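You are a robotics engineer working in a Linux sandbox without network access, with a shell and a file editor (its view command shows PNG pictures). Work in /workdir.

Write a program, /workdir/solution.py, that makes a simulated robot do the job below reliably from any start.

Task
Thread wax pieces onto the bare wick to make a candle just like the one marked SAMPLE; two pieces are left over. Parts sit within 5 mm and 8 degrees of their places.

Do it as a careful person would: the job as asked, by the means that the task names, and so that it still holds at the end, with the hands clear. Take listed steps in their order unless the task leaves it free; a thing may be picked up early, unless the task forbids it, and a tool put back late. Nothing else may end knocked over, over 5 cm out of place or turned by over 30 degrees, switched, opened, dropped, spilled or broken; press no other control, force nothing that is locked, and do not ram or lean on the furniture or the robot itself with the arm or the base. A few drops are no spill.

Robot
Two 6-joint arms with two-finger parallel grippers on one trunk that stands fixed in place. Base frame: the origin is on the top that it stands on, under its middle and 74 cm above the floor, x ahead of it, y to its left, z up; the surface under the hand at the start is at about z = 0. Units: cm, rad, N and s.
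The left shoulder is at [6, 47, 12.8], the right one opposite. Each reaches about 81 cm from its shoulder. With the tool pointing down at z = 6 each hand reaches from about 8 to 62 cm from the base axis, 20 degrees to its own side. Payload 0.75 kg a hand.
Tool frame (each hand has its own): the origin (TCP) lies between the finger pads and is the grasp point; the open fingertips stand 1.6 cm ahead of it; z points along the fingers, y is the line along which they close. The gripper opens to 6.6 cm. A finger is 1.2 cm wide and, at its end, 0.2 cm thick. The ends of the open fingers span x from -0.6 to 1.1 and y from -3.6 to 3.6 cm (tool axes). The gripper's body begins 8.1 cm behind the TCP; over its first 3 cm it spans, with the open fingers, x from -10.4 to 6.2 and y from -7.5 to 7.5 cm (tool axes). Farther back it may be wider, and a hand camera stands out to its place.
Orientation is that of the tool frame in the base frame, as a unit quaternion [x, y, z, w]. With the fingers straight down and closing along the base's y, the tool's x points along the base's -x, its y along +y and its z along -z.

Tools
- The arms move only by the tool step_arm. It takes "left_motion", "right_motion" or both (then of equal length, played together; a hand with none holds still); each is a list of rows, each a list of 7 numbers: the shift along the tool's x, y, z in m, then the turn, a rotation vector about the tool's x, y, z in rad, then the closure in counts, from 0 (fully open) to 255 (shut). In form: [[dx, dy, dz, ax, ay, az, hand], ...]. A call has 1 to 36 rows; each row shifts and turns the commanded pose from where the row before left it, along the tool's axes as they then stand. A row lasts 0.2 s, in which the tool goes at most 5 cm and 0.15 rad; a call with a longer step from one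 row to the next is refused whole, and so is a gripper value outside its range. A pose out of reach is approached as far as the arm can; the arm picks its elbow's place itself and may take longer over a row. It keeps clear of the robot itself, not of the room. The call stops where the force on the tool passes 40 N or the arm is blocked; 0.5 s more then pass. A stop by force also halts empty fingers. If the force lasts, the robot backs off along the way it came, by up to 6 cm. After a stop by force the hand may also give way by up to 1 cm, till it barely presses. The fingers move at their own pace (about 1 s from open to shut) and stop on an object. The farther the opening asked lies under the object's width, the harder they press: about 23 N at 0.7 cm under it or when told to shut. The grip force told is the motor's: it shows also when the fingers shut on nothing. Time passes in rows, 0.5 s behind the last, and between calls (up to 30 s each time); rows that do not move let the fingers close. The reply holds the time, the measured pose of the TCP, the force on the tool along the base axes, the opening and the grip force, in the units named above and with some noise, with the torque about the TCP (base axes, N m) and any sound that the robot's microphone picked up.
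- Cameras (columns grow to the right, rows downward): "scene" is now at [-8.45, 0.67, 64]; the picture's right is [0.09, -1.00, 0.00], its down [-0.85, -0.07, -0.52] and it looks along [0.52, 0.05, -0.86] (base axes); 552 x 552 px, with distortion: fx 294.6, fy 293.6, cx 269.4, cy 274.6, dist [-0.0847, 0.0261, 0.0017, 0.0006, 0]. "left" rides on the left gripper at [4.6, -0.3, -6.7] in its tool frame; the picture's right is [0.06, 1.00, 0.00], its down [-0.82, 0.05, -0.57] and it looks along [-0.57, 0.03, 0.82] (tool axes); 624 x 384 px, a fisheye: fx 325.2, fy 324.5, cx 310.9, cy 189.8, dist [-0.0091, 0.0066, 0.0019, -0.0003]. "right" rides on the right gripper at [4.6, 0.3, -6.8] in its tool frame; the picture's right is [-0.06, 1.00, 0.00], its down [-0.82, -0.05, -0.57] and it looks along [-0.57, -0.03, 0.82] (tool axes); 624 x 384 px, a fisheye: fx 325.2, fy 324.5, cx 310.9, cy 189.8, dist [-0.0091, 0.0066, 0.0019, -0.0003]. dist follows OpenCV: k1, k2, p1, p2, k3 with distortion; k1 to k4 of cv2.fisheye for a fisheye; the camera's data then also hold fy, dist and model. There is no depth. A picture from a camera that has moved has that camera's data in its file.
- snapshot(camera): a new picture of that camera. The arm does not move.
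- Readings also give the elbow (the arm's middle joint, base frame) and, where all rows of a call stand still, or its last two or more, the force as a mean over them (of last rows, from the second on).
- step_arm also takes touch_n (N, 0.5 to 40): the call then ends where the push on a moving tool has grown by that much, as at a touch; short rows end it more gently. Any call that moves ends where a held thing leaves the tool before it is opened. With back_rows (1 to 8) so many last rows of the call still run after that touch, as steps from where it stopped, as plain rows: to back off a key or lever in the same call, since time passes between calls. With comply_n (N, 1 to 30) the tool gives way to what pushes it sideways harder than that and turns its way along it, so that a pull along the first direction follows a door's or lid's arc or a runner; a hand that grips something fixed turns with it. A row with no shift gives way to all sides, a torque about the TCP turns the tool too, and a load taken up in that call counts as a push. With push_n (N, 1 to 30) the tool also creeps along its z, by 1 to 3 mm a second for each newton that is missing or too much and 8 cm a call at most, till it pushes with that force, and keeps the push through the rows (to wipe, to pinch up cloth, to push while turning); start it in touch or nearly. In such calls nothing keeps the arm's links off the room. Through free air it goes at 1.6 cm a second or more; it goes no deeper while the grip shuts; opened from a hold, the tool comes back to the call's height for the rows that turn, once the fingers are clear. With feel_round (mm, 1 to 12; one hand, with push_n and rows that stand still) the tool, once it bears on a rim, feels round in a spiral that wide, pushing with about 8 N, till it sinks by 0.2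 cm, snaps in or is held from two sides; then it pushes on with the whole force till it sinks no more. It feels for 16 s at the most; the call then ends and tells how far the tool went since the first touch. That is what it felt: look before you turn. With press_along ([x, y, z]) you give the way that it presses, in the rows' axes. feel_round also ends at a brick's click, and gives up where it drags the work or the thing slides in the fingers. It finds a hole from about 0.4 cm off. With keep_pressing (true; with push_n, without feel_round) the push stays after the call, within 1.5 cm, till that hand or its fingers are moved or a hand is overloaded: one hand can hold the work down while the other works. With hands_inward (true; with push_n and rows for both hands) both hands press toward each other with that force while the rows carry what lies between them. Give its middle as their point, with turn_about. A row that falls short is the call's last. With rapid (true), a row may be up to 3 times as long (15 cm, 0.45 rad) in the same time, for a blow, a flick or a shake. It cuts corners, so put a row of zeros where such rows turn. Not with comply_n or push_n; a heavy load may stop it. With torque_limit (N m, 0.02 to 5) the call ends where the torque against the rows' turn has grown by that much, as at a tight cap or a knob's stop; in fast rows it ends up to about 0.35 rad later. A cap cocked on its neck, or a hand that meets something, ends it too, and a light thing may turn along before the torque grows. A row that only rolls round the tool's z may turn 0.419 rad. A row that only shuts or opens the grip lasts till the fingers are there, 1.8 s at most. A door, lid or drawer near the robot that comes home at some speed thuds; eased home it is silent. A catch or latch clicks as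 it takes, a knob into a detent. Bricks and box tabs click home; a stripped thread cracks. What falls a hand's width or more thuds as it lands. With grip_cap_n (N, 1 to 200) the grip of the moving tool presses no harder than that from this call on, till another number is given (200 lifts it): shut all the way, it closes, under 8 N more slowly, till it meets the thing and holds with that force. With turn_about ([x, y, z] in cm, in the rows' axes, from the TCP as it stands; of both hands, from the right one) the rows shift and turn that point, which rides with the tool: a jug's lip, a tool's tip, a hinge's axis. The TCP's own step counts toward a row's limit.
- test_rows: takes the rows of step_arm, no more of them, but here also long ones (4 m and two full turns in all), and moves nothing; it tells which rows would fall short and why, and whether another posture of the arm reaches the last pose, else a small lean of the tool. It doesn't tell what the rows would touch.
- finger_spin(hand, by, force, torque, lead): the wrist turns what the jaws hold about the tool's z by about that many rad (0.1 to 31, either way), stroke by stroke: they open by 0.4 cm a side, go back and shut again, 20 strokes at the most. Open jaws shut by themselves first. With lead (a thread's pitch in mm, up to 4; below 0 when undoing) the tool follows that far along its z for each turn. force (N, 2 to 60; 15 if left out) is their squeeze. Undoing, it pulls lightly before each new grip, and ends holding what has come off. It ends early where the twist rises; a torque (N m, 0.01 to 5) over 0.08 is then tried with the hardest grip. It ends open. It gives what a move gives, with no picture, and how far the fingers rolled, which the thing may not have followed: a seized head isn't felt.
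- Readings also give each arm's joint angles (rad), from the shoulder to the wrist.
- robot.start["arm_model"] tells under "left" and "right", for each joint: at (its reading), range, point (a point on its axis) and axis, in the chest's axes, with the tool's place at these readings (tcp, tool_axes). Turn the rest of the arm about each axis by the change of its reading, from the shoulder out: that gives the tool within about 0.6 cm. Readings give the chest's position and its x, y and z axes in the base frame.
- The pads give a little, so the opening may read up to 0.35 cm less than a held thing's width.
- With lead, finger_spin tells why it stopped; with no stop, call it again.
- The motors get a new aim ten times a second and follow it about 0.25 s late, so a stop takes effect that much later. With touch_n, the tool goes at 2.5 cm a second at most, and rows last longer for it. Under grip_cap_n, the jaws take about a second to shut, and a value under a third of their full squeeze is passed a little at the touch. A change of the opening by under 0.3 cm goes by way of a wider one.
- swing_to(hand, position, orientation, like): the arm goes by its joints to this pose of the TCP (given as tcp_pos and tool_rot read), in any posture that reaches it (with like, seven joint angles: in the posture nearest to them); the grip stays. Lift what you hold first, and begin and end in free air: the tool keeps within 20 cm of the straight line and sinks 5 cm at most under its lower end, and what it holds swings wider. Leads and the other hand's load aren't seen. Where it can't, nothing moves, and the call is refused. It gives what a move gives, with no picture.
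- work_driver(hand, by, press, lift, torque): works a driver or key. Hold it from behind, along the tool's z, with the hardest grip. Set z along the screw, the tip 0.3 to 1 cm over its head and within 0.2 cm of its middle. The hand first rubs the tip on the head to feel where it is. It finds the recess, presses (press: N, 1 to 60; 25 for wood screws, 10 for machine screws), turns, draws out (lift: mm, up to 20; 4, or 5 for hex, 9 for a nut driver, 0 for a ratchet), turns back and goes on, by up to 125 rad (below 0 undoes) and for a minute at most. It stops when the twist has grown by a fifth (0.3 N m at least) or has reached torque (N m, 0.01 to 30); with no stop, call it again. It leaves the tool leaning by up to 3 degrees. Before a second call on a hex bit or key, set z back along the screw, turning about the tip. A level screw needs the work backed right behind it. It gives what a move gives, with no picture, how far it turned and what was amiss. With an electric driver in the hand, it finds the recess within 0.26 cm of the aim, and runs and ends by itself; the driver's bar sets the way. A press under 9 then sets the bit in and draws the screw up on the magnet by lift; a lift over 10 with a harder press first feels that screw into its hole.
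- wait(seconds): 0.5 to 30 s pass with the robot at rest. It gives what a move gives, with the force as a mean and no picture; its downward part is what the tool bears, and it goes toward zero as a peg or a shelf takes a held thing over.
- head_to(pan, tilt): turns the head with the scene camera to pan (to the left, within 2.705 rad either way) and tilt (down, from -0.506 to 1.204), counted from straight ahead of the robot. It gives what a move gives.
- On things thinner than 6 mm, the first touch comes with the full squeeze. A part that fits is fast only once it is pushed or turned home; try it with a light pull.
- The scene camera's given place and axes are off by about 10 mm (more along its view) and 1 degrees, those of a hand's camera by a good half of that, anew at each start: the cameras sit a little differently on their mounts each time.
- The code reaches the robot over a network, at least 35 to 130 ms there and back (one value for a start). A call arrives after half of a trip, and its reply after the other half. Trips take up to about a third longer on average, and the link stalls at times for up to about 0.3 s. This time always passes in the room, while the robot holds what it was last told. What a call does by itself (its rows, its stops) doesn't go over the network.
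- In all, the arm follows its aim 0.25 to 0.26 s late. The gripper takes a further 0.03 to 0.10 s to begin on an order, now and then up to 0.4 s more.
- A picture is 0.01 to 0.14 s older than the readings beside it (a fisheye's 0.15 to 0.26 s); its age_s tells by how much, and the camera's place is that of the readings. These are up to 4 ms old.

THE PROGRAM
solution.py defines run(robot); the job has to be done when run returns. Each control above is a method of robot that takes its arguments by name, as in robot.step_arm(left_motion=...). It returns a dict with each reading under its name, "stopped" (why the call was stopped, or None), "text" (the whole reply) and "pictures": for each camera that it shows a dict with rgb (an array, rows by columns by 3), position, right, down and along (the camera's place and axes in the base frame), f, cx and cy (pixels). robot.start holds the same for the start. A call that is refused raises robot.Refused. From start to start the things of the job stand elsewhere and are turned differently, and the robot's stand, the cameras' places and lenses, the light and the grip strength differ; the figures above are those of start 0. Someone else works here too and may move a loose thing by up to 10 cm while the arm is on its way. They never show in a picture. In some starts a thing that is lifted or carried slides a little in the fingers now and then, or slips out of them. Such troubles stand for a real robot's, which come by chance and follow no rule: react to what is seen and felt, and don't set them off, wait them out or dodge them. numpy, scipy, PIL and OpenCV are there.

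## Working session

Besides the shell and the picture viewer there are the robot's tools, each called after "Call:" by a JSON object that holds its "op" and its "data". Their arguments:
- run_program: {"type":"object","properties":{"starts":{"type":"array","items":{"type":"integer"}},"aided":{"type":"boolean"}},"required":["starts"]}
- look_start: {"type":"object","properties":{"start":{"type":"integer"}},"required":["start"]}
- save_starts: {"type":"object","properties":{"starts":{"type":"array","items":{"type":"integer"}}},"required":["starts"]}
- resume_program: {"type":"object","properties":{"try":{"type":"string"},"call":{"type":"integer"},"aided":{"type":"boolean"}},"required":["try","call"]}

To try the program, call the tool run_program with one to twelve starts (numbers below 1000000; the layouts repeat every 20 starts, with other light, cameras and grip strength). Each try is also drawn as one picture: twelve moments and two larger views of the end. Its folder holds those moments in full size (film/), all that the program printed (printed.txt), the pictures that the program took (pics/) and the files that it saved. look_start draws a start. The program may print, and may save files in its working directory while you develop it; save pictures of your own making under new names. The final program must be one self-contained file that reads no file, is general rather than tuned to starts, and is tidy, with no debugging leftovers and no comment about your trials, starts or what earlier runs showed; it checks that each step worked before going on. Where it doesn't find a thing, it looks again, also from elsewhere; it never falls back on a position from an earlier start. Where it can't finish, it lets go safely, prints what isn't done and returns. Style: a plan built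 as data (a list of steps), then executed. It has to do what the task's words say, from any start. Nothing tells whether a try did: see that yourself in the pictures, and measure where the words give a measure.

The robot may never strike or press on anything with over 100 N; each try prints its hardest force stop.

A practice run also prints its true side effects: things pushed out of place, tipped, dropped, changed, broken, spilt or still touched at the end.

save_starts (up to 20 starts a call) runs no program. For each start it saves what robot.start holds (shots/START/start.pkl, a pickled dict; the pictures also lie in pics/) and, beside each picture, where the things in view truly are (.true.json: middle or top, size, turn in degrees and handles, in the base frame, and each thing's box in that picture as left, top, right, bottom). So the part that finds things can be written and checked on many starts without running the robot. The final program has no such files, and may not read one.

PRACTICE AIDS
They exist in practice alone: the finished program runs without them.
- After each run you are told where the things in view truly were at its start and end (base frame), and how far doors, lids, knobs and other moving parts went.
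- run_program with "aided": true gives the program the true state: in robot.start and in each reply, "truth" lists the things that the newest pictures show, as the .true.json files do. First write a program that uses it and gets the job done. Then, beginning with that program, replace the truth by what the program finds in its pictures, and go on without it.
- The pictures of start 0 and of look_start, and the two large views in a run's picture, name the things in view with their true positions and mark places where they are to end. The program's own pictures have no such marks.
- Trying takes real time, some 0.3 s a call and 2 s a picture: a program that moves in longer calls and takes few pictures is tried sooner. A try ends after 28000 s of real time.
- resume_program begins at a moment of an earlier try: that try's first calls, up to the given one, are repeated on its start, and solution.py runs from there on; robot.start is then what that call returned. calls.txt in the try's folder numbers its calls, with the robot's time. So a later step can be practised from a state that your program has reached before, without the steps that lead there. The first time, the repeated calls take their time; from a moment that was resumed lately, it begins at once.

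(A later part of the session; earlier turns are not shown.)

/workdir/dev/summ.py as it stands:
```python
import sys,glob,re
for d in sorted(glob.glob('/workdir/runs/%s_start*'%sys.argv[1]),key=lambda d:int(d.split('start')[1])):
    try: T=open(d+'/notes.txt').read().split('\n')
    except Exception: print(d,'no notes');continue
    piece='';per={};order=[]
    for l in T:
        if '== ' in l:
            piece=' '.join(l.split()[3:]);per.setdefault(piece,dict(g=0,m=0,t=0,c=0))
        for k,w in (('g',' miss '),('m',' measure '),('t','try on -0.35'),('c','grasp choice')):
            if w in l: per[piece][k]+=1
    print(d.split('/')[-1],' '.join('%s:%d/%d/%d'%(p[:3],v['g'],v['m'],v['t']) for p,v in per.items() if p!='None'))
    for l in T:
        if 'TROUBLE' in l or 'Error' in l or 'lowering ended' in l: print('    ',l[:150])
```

```bash
cd /workdir; python3 dev/summ.py 020 | cut -c1-140; awk '$1<=62' runs/020_start120/notes.txt | grep -v "survey \[\|plate" | cut -c1-170; echo; awk '$1>=38 && $1<=100' runs/020_start122/notes.txt | grep -v "survey \[\|plate\|held" | cut -c1-190
```

```text
020_start100 blu:1/4/1 whi:1/4/1 pin:1/5/1 yel:2/5/1 gre:1/8/1 pur:2/4/1 ora:1/4/1 red:1/4/1
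020_start101 blu:1/5/1 whi:1/6/1 pin:1/11/2 yel:2/6/1 gre:1/4/1 pur:1/4/1 ora:1/4/1 red:1/4/1
      191 TROUBLE carry the right arm fell short (stopped in row 7 (right hand): the held thing left the tool; the commanded pose is now the
020_start105 blu:1/4/1 whi:1/4/1 pin:1/4/1 yel:1/4/1 gre:1/4/1 pur:1/4/1 ora:1/4/1 red:1/4/1
020_start106 blu:1/4/1 whi:1/4/1 pin:1/4/1 yel:1/4/1 gre:1/4/1 pur:1/4/1 ora:1/4/1 red:1/5/1
020_start112 blu:1/5/1 whi:1/9/1 pin:1/5/1 yel:1/5/1 gre:2/4/1 pur:1/5/1 ora:1/4/1 red:1/4/1
020_start114 blu:1/4/1 whi:1/4/1 pin:1/4/1 yel:1/4/1 gre:1/4/1 pur:1/4/1 ora:1/4/1 red:1/4/1
020_start116 blu:1/4/1 whi:1/4/1 pin:1/5/1 yel:1/9/1 gre:1/4/1 pur:1/7/1 ora:1/5/1 red:1/5/1
      106 TROUBLE reach_round the pink disc is not where it was
020_start117 blu:1/6/1 whi:1/4/1 pin:1/4/1 yel:1/7/1 gre:1/4/1 pur:2/4/1 ora:1/4/1 red:1/4/1
020_start118 blu:2/5/1 whi:1/5/1 pin:1/5/1 yel:1/4/1 gre:1/8/1 pur:1/4/1 ora:1/6/1 red:1/4/1
020_start120 blu:1/4/1 whi:1/5/1 pin:1/4/1 yel:2/4/1 gre:1/4/1 pur:1/5/1 ora:1/4/1 red:2/4/1
       34 TROUBLE reach_round the left arm fell short (stopped in row 4 (left hand): the force on the tool passed its limit at 43 N (the rea
020_start121 blu:1/5/1 whi:1/5/1 pin:1/4/1 yel:1/5/1 gre:1/4/1 pur:1/4/1 ora:1/6/1 red:1/5/1
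020_start122 blu:1/19/1 whi:1/4/1 pin:1/4/1 yel:1/4/1 gre:1/4/1 pur:1/5/1 ora:1/4/1 red:1/4/1
       88 TROUBLE thread the blue disc does not come to rest over the wick
   0 == survey None
   0   travel left [32. 42. 28.] gap 10.54 1
   1   before pin left [ 0.11 -0.   -0.18]
   2   pinned left [-0.09  0.11 -0.36] [ -7.   3.   7.   3.   4. -10.]
   2   travel right [ 32. -42.  28.] gap 18.19 1
   3   before pin right [ 0.    0.06 -0.15]
   4   pinned right [-0.09 -0.14 -0.38] [-5.  2.  7. -0.  4. -4.]
   5 dishes [48.23 -8.28  1.25] [30.57  5.2   1.25]
   5 == find_wick_dish None
   5   travel left [22.97 18.13 29.  ] gap 17.39 1
   7   dish 0.00 0.00 [27.68  5.65  0.52] [0.06 0.01 1.  ] wick 0.72
   7   travel left [25.33 19.25 29.  ] gap 17.33 1
   9   dish 0.00 0.00 [27.81  5.21  0.9 ] [0.06 0.02 1.  ] wick 0.76
   9   travel left [20.84 16.61 29.  ] gap 17.12 1
  11   dish 0.00 0.00 [27.67  6.03  0.43] [ 0.09 -0.02  1.  ] wick 0.80
  11   travel left [27.85 19.95 29.  ] gap 16.78 1
  13   dish 0.00 0.00 [27.78  4.94  1.13] [0.05 0.05 1.  ] wick 0.80
  13   travel left [19.01 14.75 29.  ] gap 16.36 1
  15   dish 0.00 0.00 [27.75  6.25  0.21] [0.06 0.01 1.  ] wick 0.78
  15   travel right [24.18 -8.37 29.  ] gap 10.38 1
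  17   dish 0.00 0.00 [30.42  6.25  1.92] [-0.05 -0.03  1.  ] wick 0.74
  17   travel right [21.92 -7.05 29.  ] gap 9.18 1
  19   dish 0.00 0.00 [30.33  6.6   2.08] [-0.05 -0.05  1.  ] wick 0.77
  19   travel right [26.63 -9.27 29.  ] gap 9.18 1
  21   dish 0.00 0.00 [30.55  5.96  1.62] [-0.05 -0.05  1.  ] wick 0.75
  21 == read_sample None
  21   travel left [32. 42. 28.] gap 11.45 1
  22   travel right [ 32. -42.  28.] gap 16.12 1
  23   travel right [ 35.62 -18.28  15.5 ] gap 12.35 1
  25   read right ['blue disc', 'white bead', 'pink disc', 'yellow bead', 'green disc', 'purple bead', 'orange small disc', 'red cone'] 0.86
  25   travel right [ 39.98 -21.44  15.5 ] gap 12.35 1
  27   read right ['blue disc', 'white bead', 'pink disc', 'yellow bead', 'green disc', 'purple bead', 'orange small disc', 'red cone'] 0.82
  27 == get_clear blue disc
  27   travel right [ 32. -42.  28.] gap 12.35 1
  28 == find blue disc
  29 dishes [46.75 -7.53  1.25] [29.09  5.99  1.25]
  29 == approach blue disc
  29   grasp choice left cost 2.85 swing -45.00 lean 28.00
  30   travel left [14.19  8.31 10.49] gap 5.07 1
  32   piece 0.96 0.93 1.00 [10.22  2.62  1.24] [ 0.06 -0.01  1.  ]
  32   grasp choice left cost 1.98 swing -45.22 lean 28.00
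  33 == reach_round blue disc
  34 TROUBLE reach_round the left arm fell short (stopped in row 4 (left hand): the force on the tool passed its limit at 43 N (the readings are from after the stop); the
  34 == get_clear blue disc
  34   travel left [32. 42. 28.] gap 5.94 1
  35   before pin left [-0.2   0.46 -0.03]
  36   pinned left [-0.05  0.13 -0.18] [-5.  2.  2.  2.  6. -5.]
  36 == find blue disc
  37 dishes [46.75 -7.45  1.25] [20.71  9.33  1.25]
  37 == approach blue disc
  37   grasp choice right cost 4.88 swing 60.00 lean 28.00
  38   travel right [15.39 -0.46 10.49] gap 5.05 1
  40   piece 0.95 0.96 1.00 [10.43  2.97 -0.16] [-0.06  0.    1.  ]
  40   grasp choice right cost 3.81 swing 60.54 lean 28.00
  41 == reach_round blue disc
  43   piece 0.98 0.96 1.00 [10.12  3.    0.19] [-0.05 -0.01  1.  ]
  43   over -2.78 -0.07 3.34
  44   come down 0 [-0.03 -0.04  0.08] lag [-6. -5. -2.  7. -3. -6.] [-1  1  1  1 -1 -1]
  45   piece 0.98 0.97 1.00 [10.08  2.96  0.39] [-0.06 -0.01  1.  ]
  45   over -0.06 -0.07 2.64
  47   piece 0.97 0.96 0.77 [9.9  2.92 0.39] [-0.05 -0.    1.  ]
  47   miss -0.21 -0.14 -0.03
  47 == take blue disc
  50   held 0.93 0.97 1.00 [0.31 0.   1.16] [-0.48 -0.02 -0.88] 5.25
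  50 == carry blue disc
  50   heading 5 depth 13.40 fall 3.00 view [1.6 9. ]
  50   travel right [20.62  8.74 25.56] gap 2.81 1
  51 == thread blue disc
  51   travel left [12.91 22.14 29.  ] gap 3.85 1
  53   dish 0.00 0.00 [19.29  9.8   0.2 ] [0.06 0.   1.  ] wick 0.73
  54   come down 0 [ 0.04 -0.02 -0.3 ] lag [ -6. -37.   3.  -0. -10.  10.] [-1 -1  1 -1 -1  1]
  55   held 0.80 0.97 1.00 [0.3  0.01 1.17] [-0.47 -0.02 -0.88] 5.25
  56   measure 0.87 0.92 0.97 wick 0.59 0.86 rough [ 0.6  -0.58  1.74] aside [ 0.41 -0.45] gap 1.88 tilt 0.75 creep [-0.1  -0.08 -0.01] tip [20.43  9.59 18.19]
  57   come down 0 [0.03 0.01 0.03] lag [ -5. -39.   7.  -1. -15.  12.] [-1 -1  1 -1 -1  1]
  58   held 0.80 0.97 1.00 [0.31 0.01 1.16] [-0.47 -0.02 -0.88] 5.25
  59   measure 0.85 0.94 1.00 wick 0.57 0.80 rough [ 0.25 -0.21  0.48] aside [0.09 0.  ] gap 0.68 tilt 0.49 creep [-0.07 -0.08  0.04] tip [20.39  9.58 18.2 ]
  61   held 0.85 0.97 1.00 [ 0.34 -0.    1.1 ] [-0.48 -0.02 -0.88] 5.25
  62   measure 0.88 0.95 1.00 wick 0.55 0.80 rough [ 0.04 -0.13 -0.16] aside [ 0.08 -0.13] gap -0.18 tilt 0.13 creep [-0.03 -0.04  0.06] tip [20.37  9.58 18.31]
  62   try on -0.35 gap -0.18 turned 0.64

  38   come down 1 [-0.06  0.06 -0.01] lag [-8. -2. -2. -5.  4.  2.] [-1  1  1 -1 -1  1]
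  39   piece 0.80 0.98 1.00 [ 20.22 -36.58   1.18] [ 0.03 -0.3   0.95]
  39   over -0.04 -0.10 2.73
  41   piece 0.91 0.97 0.85 [ 20.31 -36.66   1.25] [ 0.03 -0.31  0.95]
  41   miss -0.13 -0.12 -0.12
  41 == take blue disc
  44 == carry blue disc
  44   heading 4 depth 13.25 fall 3.15 view [1.7 3.9]
  44   travel right [16.78 -3.27 25.18] gap 4.38 1
  45 == thread blue disc
  45   travel left [16.04 12.08 29.  ] gap 5.64 1
  47   dish 0.00 0.00 [16.13 -3.04  1.23] [0.06 0.02 1.  ] wick 0.90
  48   come down 0 [-0.11  0.1  -0.04] lag [-6. -9.  1. -7. -2.  3.] [-1  1  1 -1 -1  1]
  50   measure 0.98 0.96 1.00 wick 0.75 0.63 rough [-0.42 -0.19  2.25] aside [-0.61  0.46] gap 2.64 tilt -0.71 creep [ 0.01 -0.06 -0.  ] tip [17.57 -3.36 17.38]
  51   come down 0 [ 0.05 -0.09 -0.08] lag [ -3.  -7.  -2. -11.   0.  10.] [-1  1  1 -1 -1  1]
  52   come down 1 [-0.01  0.11  0.03] lag [ -5. -11.   3. -10.  -4.   7.] [-1  1  1 -1 -1  1]
  53   come down 2 [-0.03 -0.05  0.06] lag [-6. -8. -0. -8. -1.  8.] [-1  1  1 -1 -1  1]
  55   measure 1.00 0.96 1.00 wick 0.68 0.55 rough [-0.01 -0.49  0.28] aside [-0.02 -0.57] gap 0.23 tilt -1.46 creep [-0.04 -0.06 -0.04] tip [17.52 -2.85 17.77]
  56   come down 0 [ 0.06  0.08 -0.05] lag [ -6. -10.   0.  -3.  -1.   2.] [-1  1  1 -1 -1  1]
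  57   come down 1 [ 0.04 -0.05 -0.02] lag [-5. -9. -1. -4. -1.  2.] [-1  1  1 -1 -1  1]
  59   measure 0.98 0.96 1.00 wick 0.72 0.56 rough [0.05 0.   0.59] aside [-0.04  0.55] gap 0.97 tilt -0.07 creep [-0.03 -0.08 -0.04] tip [17.61 -3.46 17.38]
  60   come down 0 [-0.08  0.02 -0.13] lag [ -7. -11.  -1.  -4.  -1.  -0.] [-1  1  1 -1 -1  1]
  61   come down 1 [ 0.01 -0.01 -0.04] lag [ -6. -11.  -2.  -3.  -0.  -3.] [-1  1  1 -1 -1  1]
  63   measure 1.00 0.96 1.00 wick 0.71 0.58 rough [ 0.05 -0.56  0.18] aside [ 0.03 -0.46] gap 0.26 tilt -0.31 creep [-0.08 -0.06 -0.05] tip [17.55 -2.98 17.68]
  64   come down 0 [-0.14 -0.02  0.04] lag [ -9. -10.  -3.  -3.  -1.   3.] [-1  1  1 -1 -1  1]
  65   come down 1 [0.09 0.02 0.16] lag [ -7. -10.   1.  -6.  -4.   6.] [-1  1  1 -1 -1  1]
  66   come down 2 [-0.02  0.09  0.07] lag [ -8. -12.   6.  -6.  -7.   3.] [-1  1  1 -1 -1  1]
  68   measure 1.00 0.96 1.00 wick 0.74 0.60 rough [ 0.07 -0.16  0.49] aside [-0.06  0.63] gap 1.04 tilt 0.94 creep [-0.09 -0.04 -0.07] tip [17.57 -3.5  17.27]
  69   come down 0 [0.03 0.04 0.01] lag [ -7. -12.   6.  -7.  -5.   6.] [-1  1  1 -1 -1  1]
  71   measure 1.00 0.96 1.00 wick 0.71 0.55 rough [ 0.15 -0.78  0.04] aside [ 0.11 -0.5 ] gap 0.23 tilt -0.78 creep [-0.04 -0.09 -0.07] tip [17.53 -3.01 17.66]
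  72   come down 0 [-0.08 -0.22 -0.19] lag [-9. -7. -6. -3. -2.  1.] [-1  1  1 -1 -1  1]
  73   come down 1 [0.12 0.11 0.03] lag [-5. -9. -2. -9. -0.  7.] [-1  1  1 -1 -1  1]
  74   come down 2 [0.08 0.03 0.21] lag [-5. -8.  1. -7. -3.  5.] [-1  1  1 -1 -1  1]
  76   measure 1.00 0.96 1.00 wick 0.75 0.59 rough [ 0.1  -0.12  0.68] aside [-0.01  0.43] gap 1.06 tilt -1.30 creep [-0.08 -0.03 -0.03] tip [17.58 -3.34 17.45]
  77   come down 0 [-0.04 -0.01  0.06] lag [-6. -8.  1. -5. -4.  5.] [-1  1  1 -1 -1  1]
  79   measure 1.00 0.96 1.00 wick 0.74 0.60 rough [ 0.12 -0.67  0.24] aside [ 0.07 -0.45] gap 0.39 tilt -0.33 creep [-0.05 -0.06 -0.07] tip [17.51 -2.93 17.68]
  80   come down 0 [ 0.11  0.09 -0.12] lag [ -3. -10.   2.  -8.  -1.   6.] [-1  1  1 -1 -1  1]
  81   come down 1 [-0.02  0.07 -0.1 ] lag [ -5. -14.   4.  -5.  -3.   2.] [-1  1  1 -1 -1  1]
  82   come down 2 [-0.07 -0.07 -0.14] lag [ -7. -14.   1.  -3.  -4.  -0.] [-1  1  1 -1 -1  1]
  84   measure 1.00 0.96 1.00 wick 0.75 0.55 rough [-0.06 -0.25  0.4 ] aside [-0.17  0.49] gap 0.92 tilt 0.09 creep [-0.09 -0.01  0.05] tip [17.58 -3.44 17.35]
  85   come down 0 [-0.08  0.09  0.02] lag [ -7. -15.   3.  -5.  -4.   1.] [-1  1  1 -1 -1  1]
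  86   come down 1 [-0.01 -0.01  0.04] lag [ -8. -14.   3.  -3.  -4.   1.] [-1  1  1 -1 -1  1]
  88   measure 1.00 0.96 1.00 wick 0.71 0.59 rough [ 0.15 -0.84 -0.02] aside [ 0.11 -0.58] gap 0.16 tilt -1.85 creep [-0.03 -0.05 -0.03] tip [17.52 -2.89 17.74]
  88 TROUBLE thread the blue disc does not come to rest over the wick
  88 == get_clear blue disc
  89   travel left [32. 42. 28.] gap 8.53 1
  90   travel right [ 32. -42.  28.] gap 3.78 1
  92   heading 5 depth 13.30 fall 3.10 view [1.8 4. ]
  92 == find blue disc
  93 dishes [ 43.53 -21.17   1.25] [16.53 -2.91  1.25]
  93 == carry blue disc
  93   heading 5 depth 13.30 fall 3.10 view [1.8 4. ]
  93   travel right [16.73 -3.3  25.25] gap 6.06 1
  94 == thread blue disc
  94   travel left [16.04 12.08 29.  ] gap 5.61 1
  96   dish 0.00 0.00 [16.13 -3.03  1.16] [0.06 0.03 1.  ] wick 0.86
  97   come down 0 [-0.05  0.05 -0.13] lag [-5. -8. -2. -7. -0.  6.] [-1  1  1 -1 -1  1]
  99   measure 1.00 0.96 1.00 wick 0.74 0.70 rough [-0.28 -0.44  2.19] aside [-0.49  0.54] gap 2.78 tilt -0.20 creep [-0.01 -0.04 -0.07] tip [17.57 -3.48 17.2 ]
 100   come down 0 [-0.08  0.14 -0.05] lag [ -7. -12.   1.  -6.  -2.   7.] [-1  1  1 -1 -1  1]
```

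View /workdir/runs/020_start120/film.png

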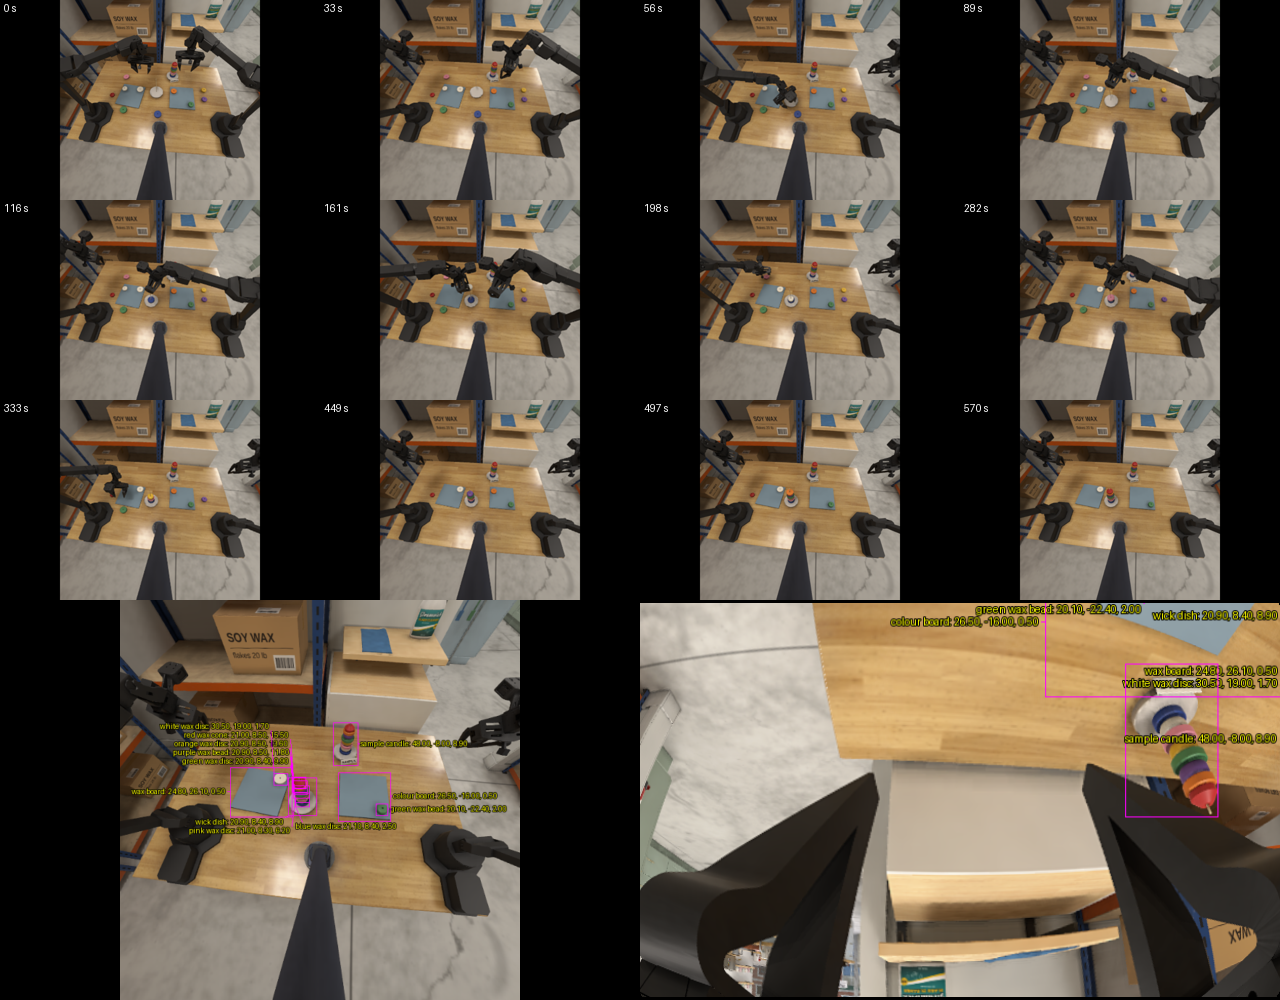

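```bash
cd /workdir; wc -l src/*.py; cat dev/build.sh; cat src/10_geometry.py src/20_camera.py
```

```text
   57 src/10_geometry.py
  122 src/20_camera.py
  269 src/30_solids.py
  238 src/35_candle.py
  263 src/40_arm.py
  711 src/50_job.py
   80 src/60_plan.py
 1740 total
#!/bin/bash
# build.sh [extra run file]: development build with the recorder
cd /workdir
cat src/*.py $1 dev/rec.py > solution.py && python3 -c "import ast;ast.parse(open('solution.py').read())"
from dataclasses import dataclass, field, replace
from itertools import islice, permutations

import cv2
import numpy as np
from scipy import ndimage
from scipy.spatial.transform import Rotation

UP = np.array([0.0, 0.0, 1.0])


def unit(v):
    return v / np.linalg.norm(v, axis=-1, keepdims=True)


def turn(rotvec):
    """The rotation matrix of a rotation vector."""
    return cv2.Rodrigues(np.asarray(rotvec, float))[0]


def rotvec_of(matrix):
    """The rotation vector of a rotation matrix."""
    skew = np.array([matrix[2, 1] - matrix[1, 2], matrix[0, 2] - matrix[2, 0], matrix[1, 0] - matrix[0, 1]]) / 2
    if np.trace(matrix) > 2.99:
        return skew
    return cv2.Rodrigues(matrix)[0].ravel()


def turn_between(a, b):
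    """The shortest rotation that takes direction a to direction b."""
    axis = np.cross(a, b)
    size = np.linalg.norm(axis)
    return turn(axis / max(size, 1e-12) * np.arctan2(size, a @ b))


def degrees_between(a, b):
    return float(np.degrees(np.arccos(np.clip(unit(a) @ unit(b), -1, 1))))


def orthonormal(columns):
    u, _, vt = np.linalg.svd(np.array(columns, float).T)
    return u @ vt


def frame_along(axis):
    """A rotation whose z is the given axis."""
    x = unit(np.cross(np.eye(3)[np.argmin(np.abs(axis))], axis))
    return np.column_stack([x, np.cross(axis, x), axis])


def forward_of(heading):
    return np.array([np.cos(heading), np.sin(heading), 0.0])


def tool_down(heading, lean):
    """The tool pointing down, its fingers leaning forward toward the heading."""
    return turn(UP * heading) @ np.diag([-1.0, 1.0, -1.0]) @ turn([0, -lean, 0])


# ------------------------------------------------------------------ pictures

# For each colour, in log-chroma round white: the track it takes from gleam to shade,
# how far it strays from that, and the least brightness at which it can be told.
COLOURS = {
    "white": ([(0.0, 0.0), (0.06, -0.07), (0.13, -0.16)], 0.08, 52),
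    "red": ([(0.85, 0.02), (1.4, -0.05), (1.1, -0.45)], 0.24, 26),
    "pink": ([(0.37, 0.15), (0.52, 0.12), (0.53, -0.15)], 0.15, 40),
    "purple": ([(0.17, 0.37), (0.28, 0.6), (0.38, 0.3)], 0.17, 26),
    "blue": ([(-0.35, 0.7), (-0.12, 0.45), (0.02, 0.32)], 0.16, 22),
    "green": ([(-0.27, -0.22), (-0.45, -0.38), (-0.15, -0.66)], 0.19, 22),
    "yellow": ([(0.1, -0.68), (0.2, -1.05), (0.33, -1.45)], 0.13, 55),
    "orange": ([(0.44, -0.33), (0.53, -0.75), (0.72, -1.15)], 0.14, 60),
    "board": ([(-0.2, 0.17), (-0.16, 0.12), (-0.11, 0.06)], 0.08, 45),
}
WOOD_CHROMA = np.array([0.2, -0.38])
CLIPPED = 245    # a channel over this may truly be brighter, so it tells no tint


def soft(x):
    """A ramp from 0 at x = -1 to 1 at x = 1."""
    return np.clip(0.5 + 0.5 * x, 0, 1)


def log_chroma(rgb):
    logs = np.log(rgb + 5.0)
    return np.stack([logs[..., 0] - logs[..., 1], logs[..., 2] - logs[..., 1]], axis=-1)


class Picture:
    """A picture with its lens, and its colours freed of the camera's cast."""

    def __init__(self, data, cast=None):
        self.rgb = data["rgb"].astype(np.float32)
        self.pos = np.array(data["position"], float)
        self.rot = orthonormal([data["right"], data["down"], data["along"]])
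        self.focal = np.array([data["f"], data.get("fy", data["f"])])
        self.centre = np.array([data["cx"], data["cy"]])
        self.dist = np.r_[data.get("dist", []), np.zeros(5)]
        self.fisheye = data.get("model") == "fisheye"
        smooth = cv2.GaussianBlur(self.rgb, (0, 0), 0.8)
        self.cast = self.table_cast(smooth) if cast is None else cast
        self.chroma = log_chroma(smooth) - np.float32(self.cast)
        red, blue = self.chroma[..., 0], self.chroma[..., 1]
        red[(smooth[..., 0] > CLIPPED) & (red < 0)] = 0
        blue[(smooth[..., 1] > CLIPPED) & (blue > 0)] = 0
        self.light = smooth.max(axis=2)
        self.root = np.sqrt(self.rgb + 4)
        self.known = {}

    def table_cast(self, smooth):
        """The chroma of white, judged from the wooden top that fills most of the view."""
        grid = np.mgrid[2:56:0.7, -40:40:0.7, 0:1].reshape(3, -1).T
        local = self.to_camera(grid)
        at = self.pixel(local[local[:, 2] > 0.4 * np.linalg.norm(local, axis=1)])
        colours = self.sample(smooth, at[self.shows(at)])
        chroma = log_chroma(colours[colours.max(axis=1) > 90])
        warm = chroma[chroma[:, 0] - chroma[:, 1] > 0.35]
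        return np.median(warm, axis=0) - WOOD_CHROMA if len(warm) > 20 else np.array([0.08, -0.1])

    def to_camera(self, points):
        return (np.asarray(points) - self.pos) @ self.rot

    def to_base(self, points):
        return np.asarray(points) @ self.rot.T + self.pos

    def pixel(self, points):
        """Where points, given in the camera's frame, show in the picture."""
        k = self.dist
        if self.fisheye:
            off = np.hypot(points[..., 0], points[..., 1]) + 1e-12
            angle = np.arctan2(off, points[..., 2])
            bent = angle * np.polyval([k[3], k[2], k[1], k[0], 1], angle ** 2)
            return points[..., :2] * (bent / off)[..., None] * self.focal + self.centre
        x, y = points[..., 0] / points[..., 2], points[..., 1] / points[..., 2]
        r2 = x * x + y * y
        gain = np.polyval([k[4], k[1], k[0], 1], r2)
        return np.stack([x * gain + 2 * k[2] * x * y + k[3] * (r2 + 2 * x * x),
                         y * gain + k[2] * (r2 + 2 * y * y) + 2 * k[3] * x * y], axis=-1) * self.focal + self.centre

    def ray(self, pixel):
        """The direction, in the camera's frame, that a pixel looks along."""
        flat = (np.asarray(pixel, float) - self.centre) / self.focal
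        for _ in range(10):
            depth = np.ones(flat.shape[:-1] + (1,))
            if self.fisheye:
                angle = np.linalg.norm(flat, axis=-1, keepdims=True) + 1e-9
                depth = angle / np.tan(angle)
            ray = unit(np.concatenate([flat, depth], axis=-1))
            flat = flat + (pixel - self.pixel(ray)) / self.focal
        return ray

    def on_level(self, pixel, height):
        """The point of the base frame at that height which a pixel shows."""
        ray = self.ray(pixel) @ self.rot.T
        return self.pos + ray * (height - self.pos[2]) / ray[..., 2:]

    def shows(self, pixel, margin=1):
        rows, columns = self.rgb.shape[:2]
        x, y = pixel[..., 0], pixel[..., 1]
        return (x >= margin) & (y >= margin) & (x <= columns - 1 - margin) & (y <= rows - 1 - margin)

    @staticmethod
    def sample(image, pixel):
        """The image between its pixels."""
        if image.ndim == 3:
            return np.stack([Picture.sample(image[..., k], pixel) for k in range(image.shape[2])], axis=-1)
        return ndimage.map_coordinates(image, [pixel[..., 1], pixel[..., 0]], order=1, mode="nearest")

    def likeness(self, *colours):
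        """For each pixel, from 0 to 1, how much it is of one of these colours."""
        for colour in set(colours) - set(self.known):
            track, stray, least = COLOURS[colour]
            off = np.inf
            for start, end in zip(np.float32(track), np.float32(track[1:])):
                way, rest = end - start, self.chroma - start
                part = np.clip(rest @ way / (way @ way), 0, 1)
                off = np.minimum(off, np.hypot(rest[..., 0] - part * way[0], rest[..., 1] - part * way[1]))
            self.known[colour] = soft((stray - off) / (0.4 * stray)) * soft((self.light - least) / (0.25 * least))
        return np.max([self.known[colour] for colour in colours], axis=0)
```

```bash
cd /workdir; cat src/30_solids.py
```

```text
# ------------------------------------------------------------------ round things in pictures

@dataclass(frozen=True)
class Shape:
    """A convex round thing: its rings as (radius, height over its middle)."""
    name: str
    rings: tuple
    holed: bool = True
    half: tuple = None    # where only one half counts: the way to that half, in the camera's frame

    @property
    def radius(self):
        return max(r for r, _ in self.rings)

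    @property
    def height(self):
        return 2 * max(z for _, z in self.rings)


def mirrored(*rings):
    return tuple((r, s * z) for r, z in rings for s in (1, -1))


DISC = Shape("disc", mirrored((2.7, 0.55), (2.5, 0.75)))
SMALL_DISC = Shape("small disc", mirrored((2.4, 0.55), (2.2, 0.75)))
BEAD = Shape("bead", mirrored((2.2, 0.52), (1.96, 0.92), (1.3, 1.1)))
CONE = Shape("cone", ((2.0, -1.1), (2.0, -0.12), (0.85, 1.1)))
DISH = Shape("dish", mirrored((5.5, 0.5), (5.4, 0.6)), holed=False)
HOLE_RADIUS, HOLE_SINK = 0.3, 0.1
WIDE_REACHES, FINE_REACHES = (10, 7, 5, 3, 2, 2), (4, 3, 2, 2)    # how many pixels a fit looks out, round by round


@dataclass
class Sighting:
    """Where a round thing is in a camera's frame, and how well the picture bears that out."""
    centre: np.ndarray
    axis: np.ndarray
    support: float = 0.0
    fill: float = 0.0
    hole: float = 1.0

    @property
    def score(self):
        return self.support * self.fill * (0.8 + 0.2 * self.hole)


def outline(shape, centre, axis, count=96):
    """Points of a thing that lie on its outline as the camera sees it, evenly spaced."""
    angles = np.linspace(0, 2 * np.pi, 72, endpoint=False)
    frame = frame_along(axis)
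    circle = np.column_stack([np.cos(angles), np.sin(angles)]) @ frame[:, :2].T
    if shape.half is not None:
        circle -= np.outer(np.minimum(circle @ shape.half, 0), shape.half)
    points = np.vstack([centre + r * circle + z * axis for r, z in shape.rings])
    seen = points @ frame_along(unit(centre))
    flat = seen[:, :2] / np.maximum(seen[:, 2:], 0.5)
    hull = cv2.convexHull((1000 * flat).astype(np.float32), returnPoints=False).ravel()
    hull = np.r_[hull, hull[0]]
    way = np.r_[0, np.cumsum(np.linalg.norm(np.diff(flat[hull], axis=0), axis=1))]
    at = np.linspace(0, way[-1], count, endpoint=False)
    return np.column_stack([np.interp(at, way, points[hull, k]) for k in range(3)])


def outward(pixels):
    along = unit(np.roll(pixels, -1, axis=0) - np.roll(pixels, 1, axis=0))
    normals = np.column_stack([along[:, 1], -along[:, 0]])
    return normals * np.sign(np.sum(normals * (pixels - pixels.mean(axis=0))))


def find_edges(picture, like, pixels, normals, reach):
    """Along each normal, the offset at which the thing's colour ends, and how plain that is."""
    steps = np.arange(-reach - 3, reach + 3.1, 0.5)
    at = pixels[:, None] + steps[:, None] * normals[:, None]
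    colour, member = picture.sample(picture.root, at), picture.sample(like, at)
    slope = ndimage.gaussian_filter1d(colour, 1.6, axis=1, order=1) * 2
    shade = unit(ndimage.gaussian_filter1d(colour, 1.6, axis=1))
    brightening = np.sum(slope * shade, axis=2)
    strength = np.sqrt(0.25 * brightening ** 2 + 2 * np.maximum(np.sum(slope ** 2, axis=2) - brightening ** 2, 0))
    member = ndimage.uniform_filter1d(member, 5, axis=1)
    inside, outside = member[:, :-12], member[:, 12:]
    middle = strength[:, 6:-6]
    peak = (middle >= strength[:, 5:-7]) & (middle > strength[:, 7:-5])
    merit = peak * np.tanh(middle / 0.5) * (0.15 + 0.85 * inside) * (1 - 0.75 * outside)
    best = np.argmax(merit * np.exp(-0.5 * (steps[6:-6] / reach) ** 2), axis=1)
    rows = np.arange(len(best))
    before, here, after = (strength[rows, best + 6 + k] for k in (-1, 0, 1))
    fine = np.clip(0.5 * (before - after) / np.minimum(before - 2 * here + after, -1e-6), -0.5, 0.5)
    return steps[best + 6] + 0.5 * fine, merit[rows, best] * picture.shows(pixels, 2)


def silhouette(picture, shape, sighting):
    mask = np.zeros(picture.light.shape, np.uint8)
    pixels = picture.pixel(outline(shape, sighting.centre, sighting.axis, 48))
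    return cv2.fillPoly(mask, [np.round(pixels * 8).astype(np.int32)], 1, shift=3).astype(bool)


def hole_of(shape, centre, axis):
    """The mouth of the hole on the side that faces the camera."""
    return centre - np.sign(axis @ centre) * axis * (shape.height / 2 - HOLE_SINK)


def find_hole(picture, shape, centre, axis, within):
    """The darkest hole-like spot within so many cm of where the hole should be, and its contrast."""
    mouth = hole_of(shape, centre, axis)
    middle = picture.pixel(mouth)
    spokes = picture.pixel(mouth + HOLE_RADIUS * frame_along(axis)[:, :2].T) - middle
    spread = spokes.T @ spokes + 0.8 * np.eye(2)
    reach = within * picture.focal[0] / np.linalg.norm(mouth)
    half = int(2.4 * np.sqrt(np.linalg.eigvalsh(spread)[-1])) + 1
    size = half + int(reach) + 2
    grid = np.stack(np.meshgrid(*2 * [np.arange(-size, size + 1)]), axis=-1)
    patch = np.log(picture.sample(picture.rgb, grid + middle).mean(axis=2) + 12)
    offsets = grid[size - half:size + half + 1, size - half:size + half + 1]
    radii = np.sqrt(np.sum(offsets @ np.linalg.inv(spread) * offsets, axis=2))
    core, ring = soft((0.8 - radii) / 0.3), soft((radii - 1.5) / 0.2) * soft((2.2 - radii) / 0.2)
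    sectors = [ring * (offsets @ way > 0) for way in ((1, 1), (1, -1), (-1, 1), (-1, -1))]
    inner, *outer = (cv2.filter2D(patch, -1, k / k.sum()) for k in [core] + sectors)
    contrast = np.where(np.linalg.norm(grid, axis=2) <= reach + 1, np.min(outer, axis=0) - inner, 0)
    plain = np.maximum(contrast - 0.7 * contrast.max(), 0)
    labels = ndimage.label(plain > 0)[0]
    plain *= labels == labels.ravel()[np.argmax(plain)]
    if plain.sum() == 0:
        return middle, 0.0
    return middle + np.tensordot(plain, grid, 2) / plain.sum(), float(contrast.max())


def fit_outline(picture, like, shape, guess, axis_doubt, depth_doubt=3.0, reaches=FINE_REACHES, hole_weight=8):
    """Shifts and tips a guess until the thing's outline and its hole lie where the picture has them."""
    centre, axis = guess.centre.copy(), guess.axis.copy()
    for reach in reaches:
        points = outline(shape, centre, axis)
        normals = outward(picture.pixel(points))
        if shape.half is not None:
            uncut = (points - centre) @ shape.half > 0.2
            points, normals = points[uncut], normals[uncut]
        offsets, merit = find_edges(picture, like, picture.pixel(points), normals, reach)
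        rim = len(points)
        if shape.holed:
            mouth = hole_of(shape, centre, axis)
            spot, contrast = find_hole(picture, shape, centre, axis, 0.11 * reach)
            points, normals = np.vstack([points, mouth, mouth]), np.vstack([normals, np.eye(2)])
            offsets = np.r_[offsets, spot - picture.pixel(mouth)]
            plain = soft((contrast - 0.25) / 0.15) * soft((abs(unit(mouth) @ axis) - 0.18) / 0.04)
            merit = np.r_[merit, 2 * [hole_weight * plain]]
        pixels = picture.pixel(points)
        tips = frame_along(axis)[:, :2].T
        motions = [np.tile(e, (len(points), 1)) for e in np.eye(3)] + [np.cross(t, points - centre) for t in tips]
        slopes = np.column_stack([np.sum((picture.pixel(points + 1e-3 * m) - pixels) * normals, axis=1) / 1e-3
                                  for m in motions])
        prior = np.diag([0.3, 0.3, 0.3] + 2 * [1 / axis_doubt])
        prior[:3, :3] += np.outer(unit(centre), unit(centre)) * (1 / depth_doubt - 0.3)
        pull = np.r_[0, 0, 0, tips @ np.cross(axis, guess.axis) / axis_doubt]
        lenient = np.r_[np.ones(rim), np.full(len(points) - rim, 3.0)]
        change = np.zeros(5)
        for spread in np.maximum(0.6, reach * np.array([0.6, 0.4, 0.25, 0.2])):
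            weight = np.sqrt(merit) / (1 + ((offsets - slopes @ change) / (spread * lenient)) ** 2) * 0.6 / spread
            change = np.linalg.lstsq(np.vstack([slopes * weight[:, None], prior]),
                                     np.r_[offsets * weight, pull], rcond=None)[0]
        centre, axis = centre + change[:3], turn(change[3:] @ tips) @ axis
        if centre[2] < 3:
            return Sighting(guess.centre, guess.axis)
    left = np.abs(offsets - slopes @ change)
    found = Sighting(centre, axis, float(np.mean((left < 1.0)[:rim] & (merit > 0.08)[:rim])))
    if shape.holed:
        found.hole = float(plain * soft((2.5 - np.hypot(*left[rim:])) / 1.0))
    inside = silhouette(picture, shape, found)
    found.fill = float(like[inside].mean()) if inside.any() else 0.0
    return found


def likely_places(picture, like, shape, guess, within, count=3):
    """Guesses shifted to where a patch of the colour has the thing's outline; within is in cm."""
    pixels = picture.pixel(outline(shape, guess.centre, guess.axis, 48))
    middle = pixels.mean(axis=0)
    half = int(1.3 * np.abs(pixels - middle).max()) + 3
    masks = [cv2.fillPoly(np.zeros((2 * half + 1,) * 2, np.float32),
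                          [np.round((pixels - middle) * grow + half).astype(np.int32)], 1) for grow in (0.92, 1.08, 1.3)]
    ring = masks[2] - masks[1]
    kernel = masks[0] / masks[0].sum() - 0.6 * ring / max(ring.sum(), 1)
    match = cv2.filter2D(like.astype(np.float32), -1, kernel, borderType=cv2.BORDER_CONSTANT)
    rows, columns = np.indices(match.shape)
    distance = np.linalg.norm(guess.centre)
    away = np.hypot(columns - middle[0], rows - middle[1]) * distance / picture.focal[0] / within
    match = np.where(away < 1, match - 0.1 * away ** 2, -1)
    places = []
    for _ in range(count):
        row, column = np.unravel_index(np.argmax(match), match.shape)
        if match[row, column] < 0.12:
            break
        swing = turn_between(picture.ray(middle), picture.ray(np.array([column, row], float)))
        places.append(Sighting(swing @ guess.centre, guess.axis))
        match[np.hypot(columns - column, rows - row) < 0.7 * half] = -1
    return places


def tipped(axis, degrees, count):
    """Axes that lean by so much from the given one, all the way round."""
    frame = frame_along(axis)
    return [turn(np.radians(degrees) * (frame @ [np.cos(a), np.sin(a), 0])) @ axis
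            for a in np.linspace(0, 2 * np.pi, count, endpoint=False)]


def sight(picture, like, shape, guess, within, axis_doubt, other_axes=(), depth_doubt=3.0):
    """The best fit of a thing of that likeness and shape near a guess; its score is 0 where there is none."""
    def merit(fit):
        return fit.score * (1 - 0.4 * np.linalg.norm(np.cross(fit.axis, guess.axis)))

    def fit_from(start, reaches=WIDE_REACHES, **options):
        return fit_outline(picture, like, shape, start, axis_doubt, depth_doubt, reaches, **options)

    if guess.centre[2] < 3:
        return Sighting(guess.centre, guess.axis)
    best = fit_from(guess, FINE_REACHES)
    for axis in (guess.axis, *other_axes):
        for place in likely_places(picture, like, shape, Sighting(guess.centre, axis), within):
            fit = fit_from(place)
            best = max(best, fit, fit_from(fit) if fit.score > 0.15 else fit, key=merit)
        if best.score > 0.8:
            return best
    for farther in 1 + 0.02 * depth_doubt * np.array([0, -1, 1, 0]) if best.score > 0.1 else ():
        best = max(best, fit_from(Sighting(best.centre * farther, best.axis), hole_weight=0), key=merit)
    return best


# The open finger's outline near its end as the hand's camera sees it (tool frame, the +y finger).
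FINGER_EDGE = np.array([(1.4, 4.38, -0.8), (0.9, 3.4, 1.6), (0.9, 3.3, 1.6), (-0.1, 3.3, 1.6), (-0.63, 3.3, -1.5)])


def fit_mount(picture, rot, pos):
    """Corrects the camera's axes and place in the tool frame by where the open fingers show."""
    dark = soft((0.55 * np.percentile(picture.light[:200], 65) - picture.light) / 12).astype(np.float32)
    edges = [FINGER_EDGE * [1, side, 1] for side in (1, -1)]

    def seen(points, change):
        return picture.pixel((points - pos - change[:3]) @ rot @ turn(change[3:]))

    def solve(points, normals, targets, weight, change):
        slopes = np.column_stack([np.sum((seen(points, change + 1e-4 * e) - seen(points, change)) * normals, axis=1)
                                  for e in np.eye(6)]) / 1e-4
        misses = np.sum((targets - seen(points, change)) * normals, axis=1)
        prior = np.diag([2, 2, 2, 150, 150, 150])
        return change + np.linalg.lstsq(np.vstack([slopes * weight[:, None], prior]),
                                        np.r_[misses * weight, -prior @ change], rcond=None)[0]

    change, corners = np.zeros(6), []
    rows, columns = np.indices(dark.shape)
    for edge in edges:
        corner = seen(edge[2], change)
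        wedge = cv2.fillPoly(np.zeros((101, 101), np.uint8), [np.round(seen(edge, change) - corner + 50).astype(np.int32)], 1)
        band = (cv2.dilate(wedge, np.ones((17, 17))) - wedge).astype(np.float32)
        match = cv2.filter2D(dark, -1, wedge / np.float32(wedge.sum()) - band / band.sum())
        match[np.hypot(columns - corner[0], rows - corner[1]) > 70] = -1
        corners += 2 * [np.unravel_index(np.argmax(match), match.shape)[::-1]]
    for _ in range(3):
        change = solve(np.repeat([edge[2] for edge in edges], 2, axis=0), np.tile(np.eye(2), (2, 1)),
                       np.array(corners), np.ones(4), change)
    pieces = [(edge[k], edge[k + 1], edge[[0, 4]].mean(axis=0)) for edge in edges for k in (0, 2, 3)]
    points = np.vstack([np.linspace(a, b, 14)[1:-1] for a, b, _ in pieces])
    for reach in (9, 6, 4, 2, 2):
        pixels, normals = seen(points, change), []
        for a, b, inside in (seen(np.array(piece), change) for piece in pieces):
            normal = unit(b - a)[::-1] * [1, -1]
            normals += 12 * [normal * np.sign(normal @ (a - inside))]
        offsets, merit = find_edges(picture, dark, pixels, np.array(normals), reach)
        weight = np.sqrt(merit) / (1 + (2 * offsets / reach) ** 2) * 0.4
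        change = solve(points, np.array(normals), pixels + offsets[:, None] * normals, weight, change)
    return rot @ turn(change[3:]), pos + change[:3], float(np.mean((np.abs(offsets) < 1) & (merit > 0.1)))
```

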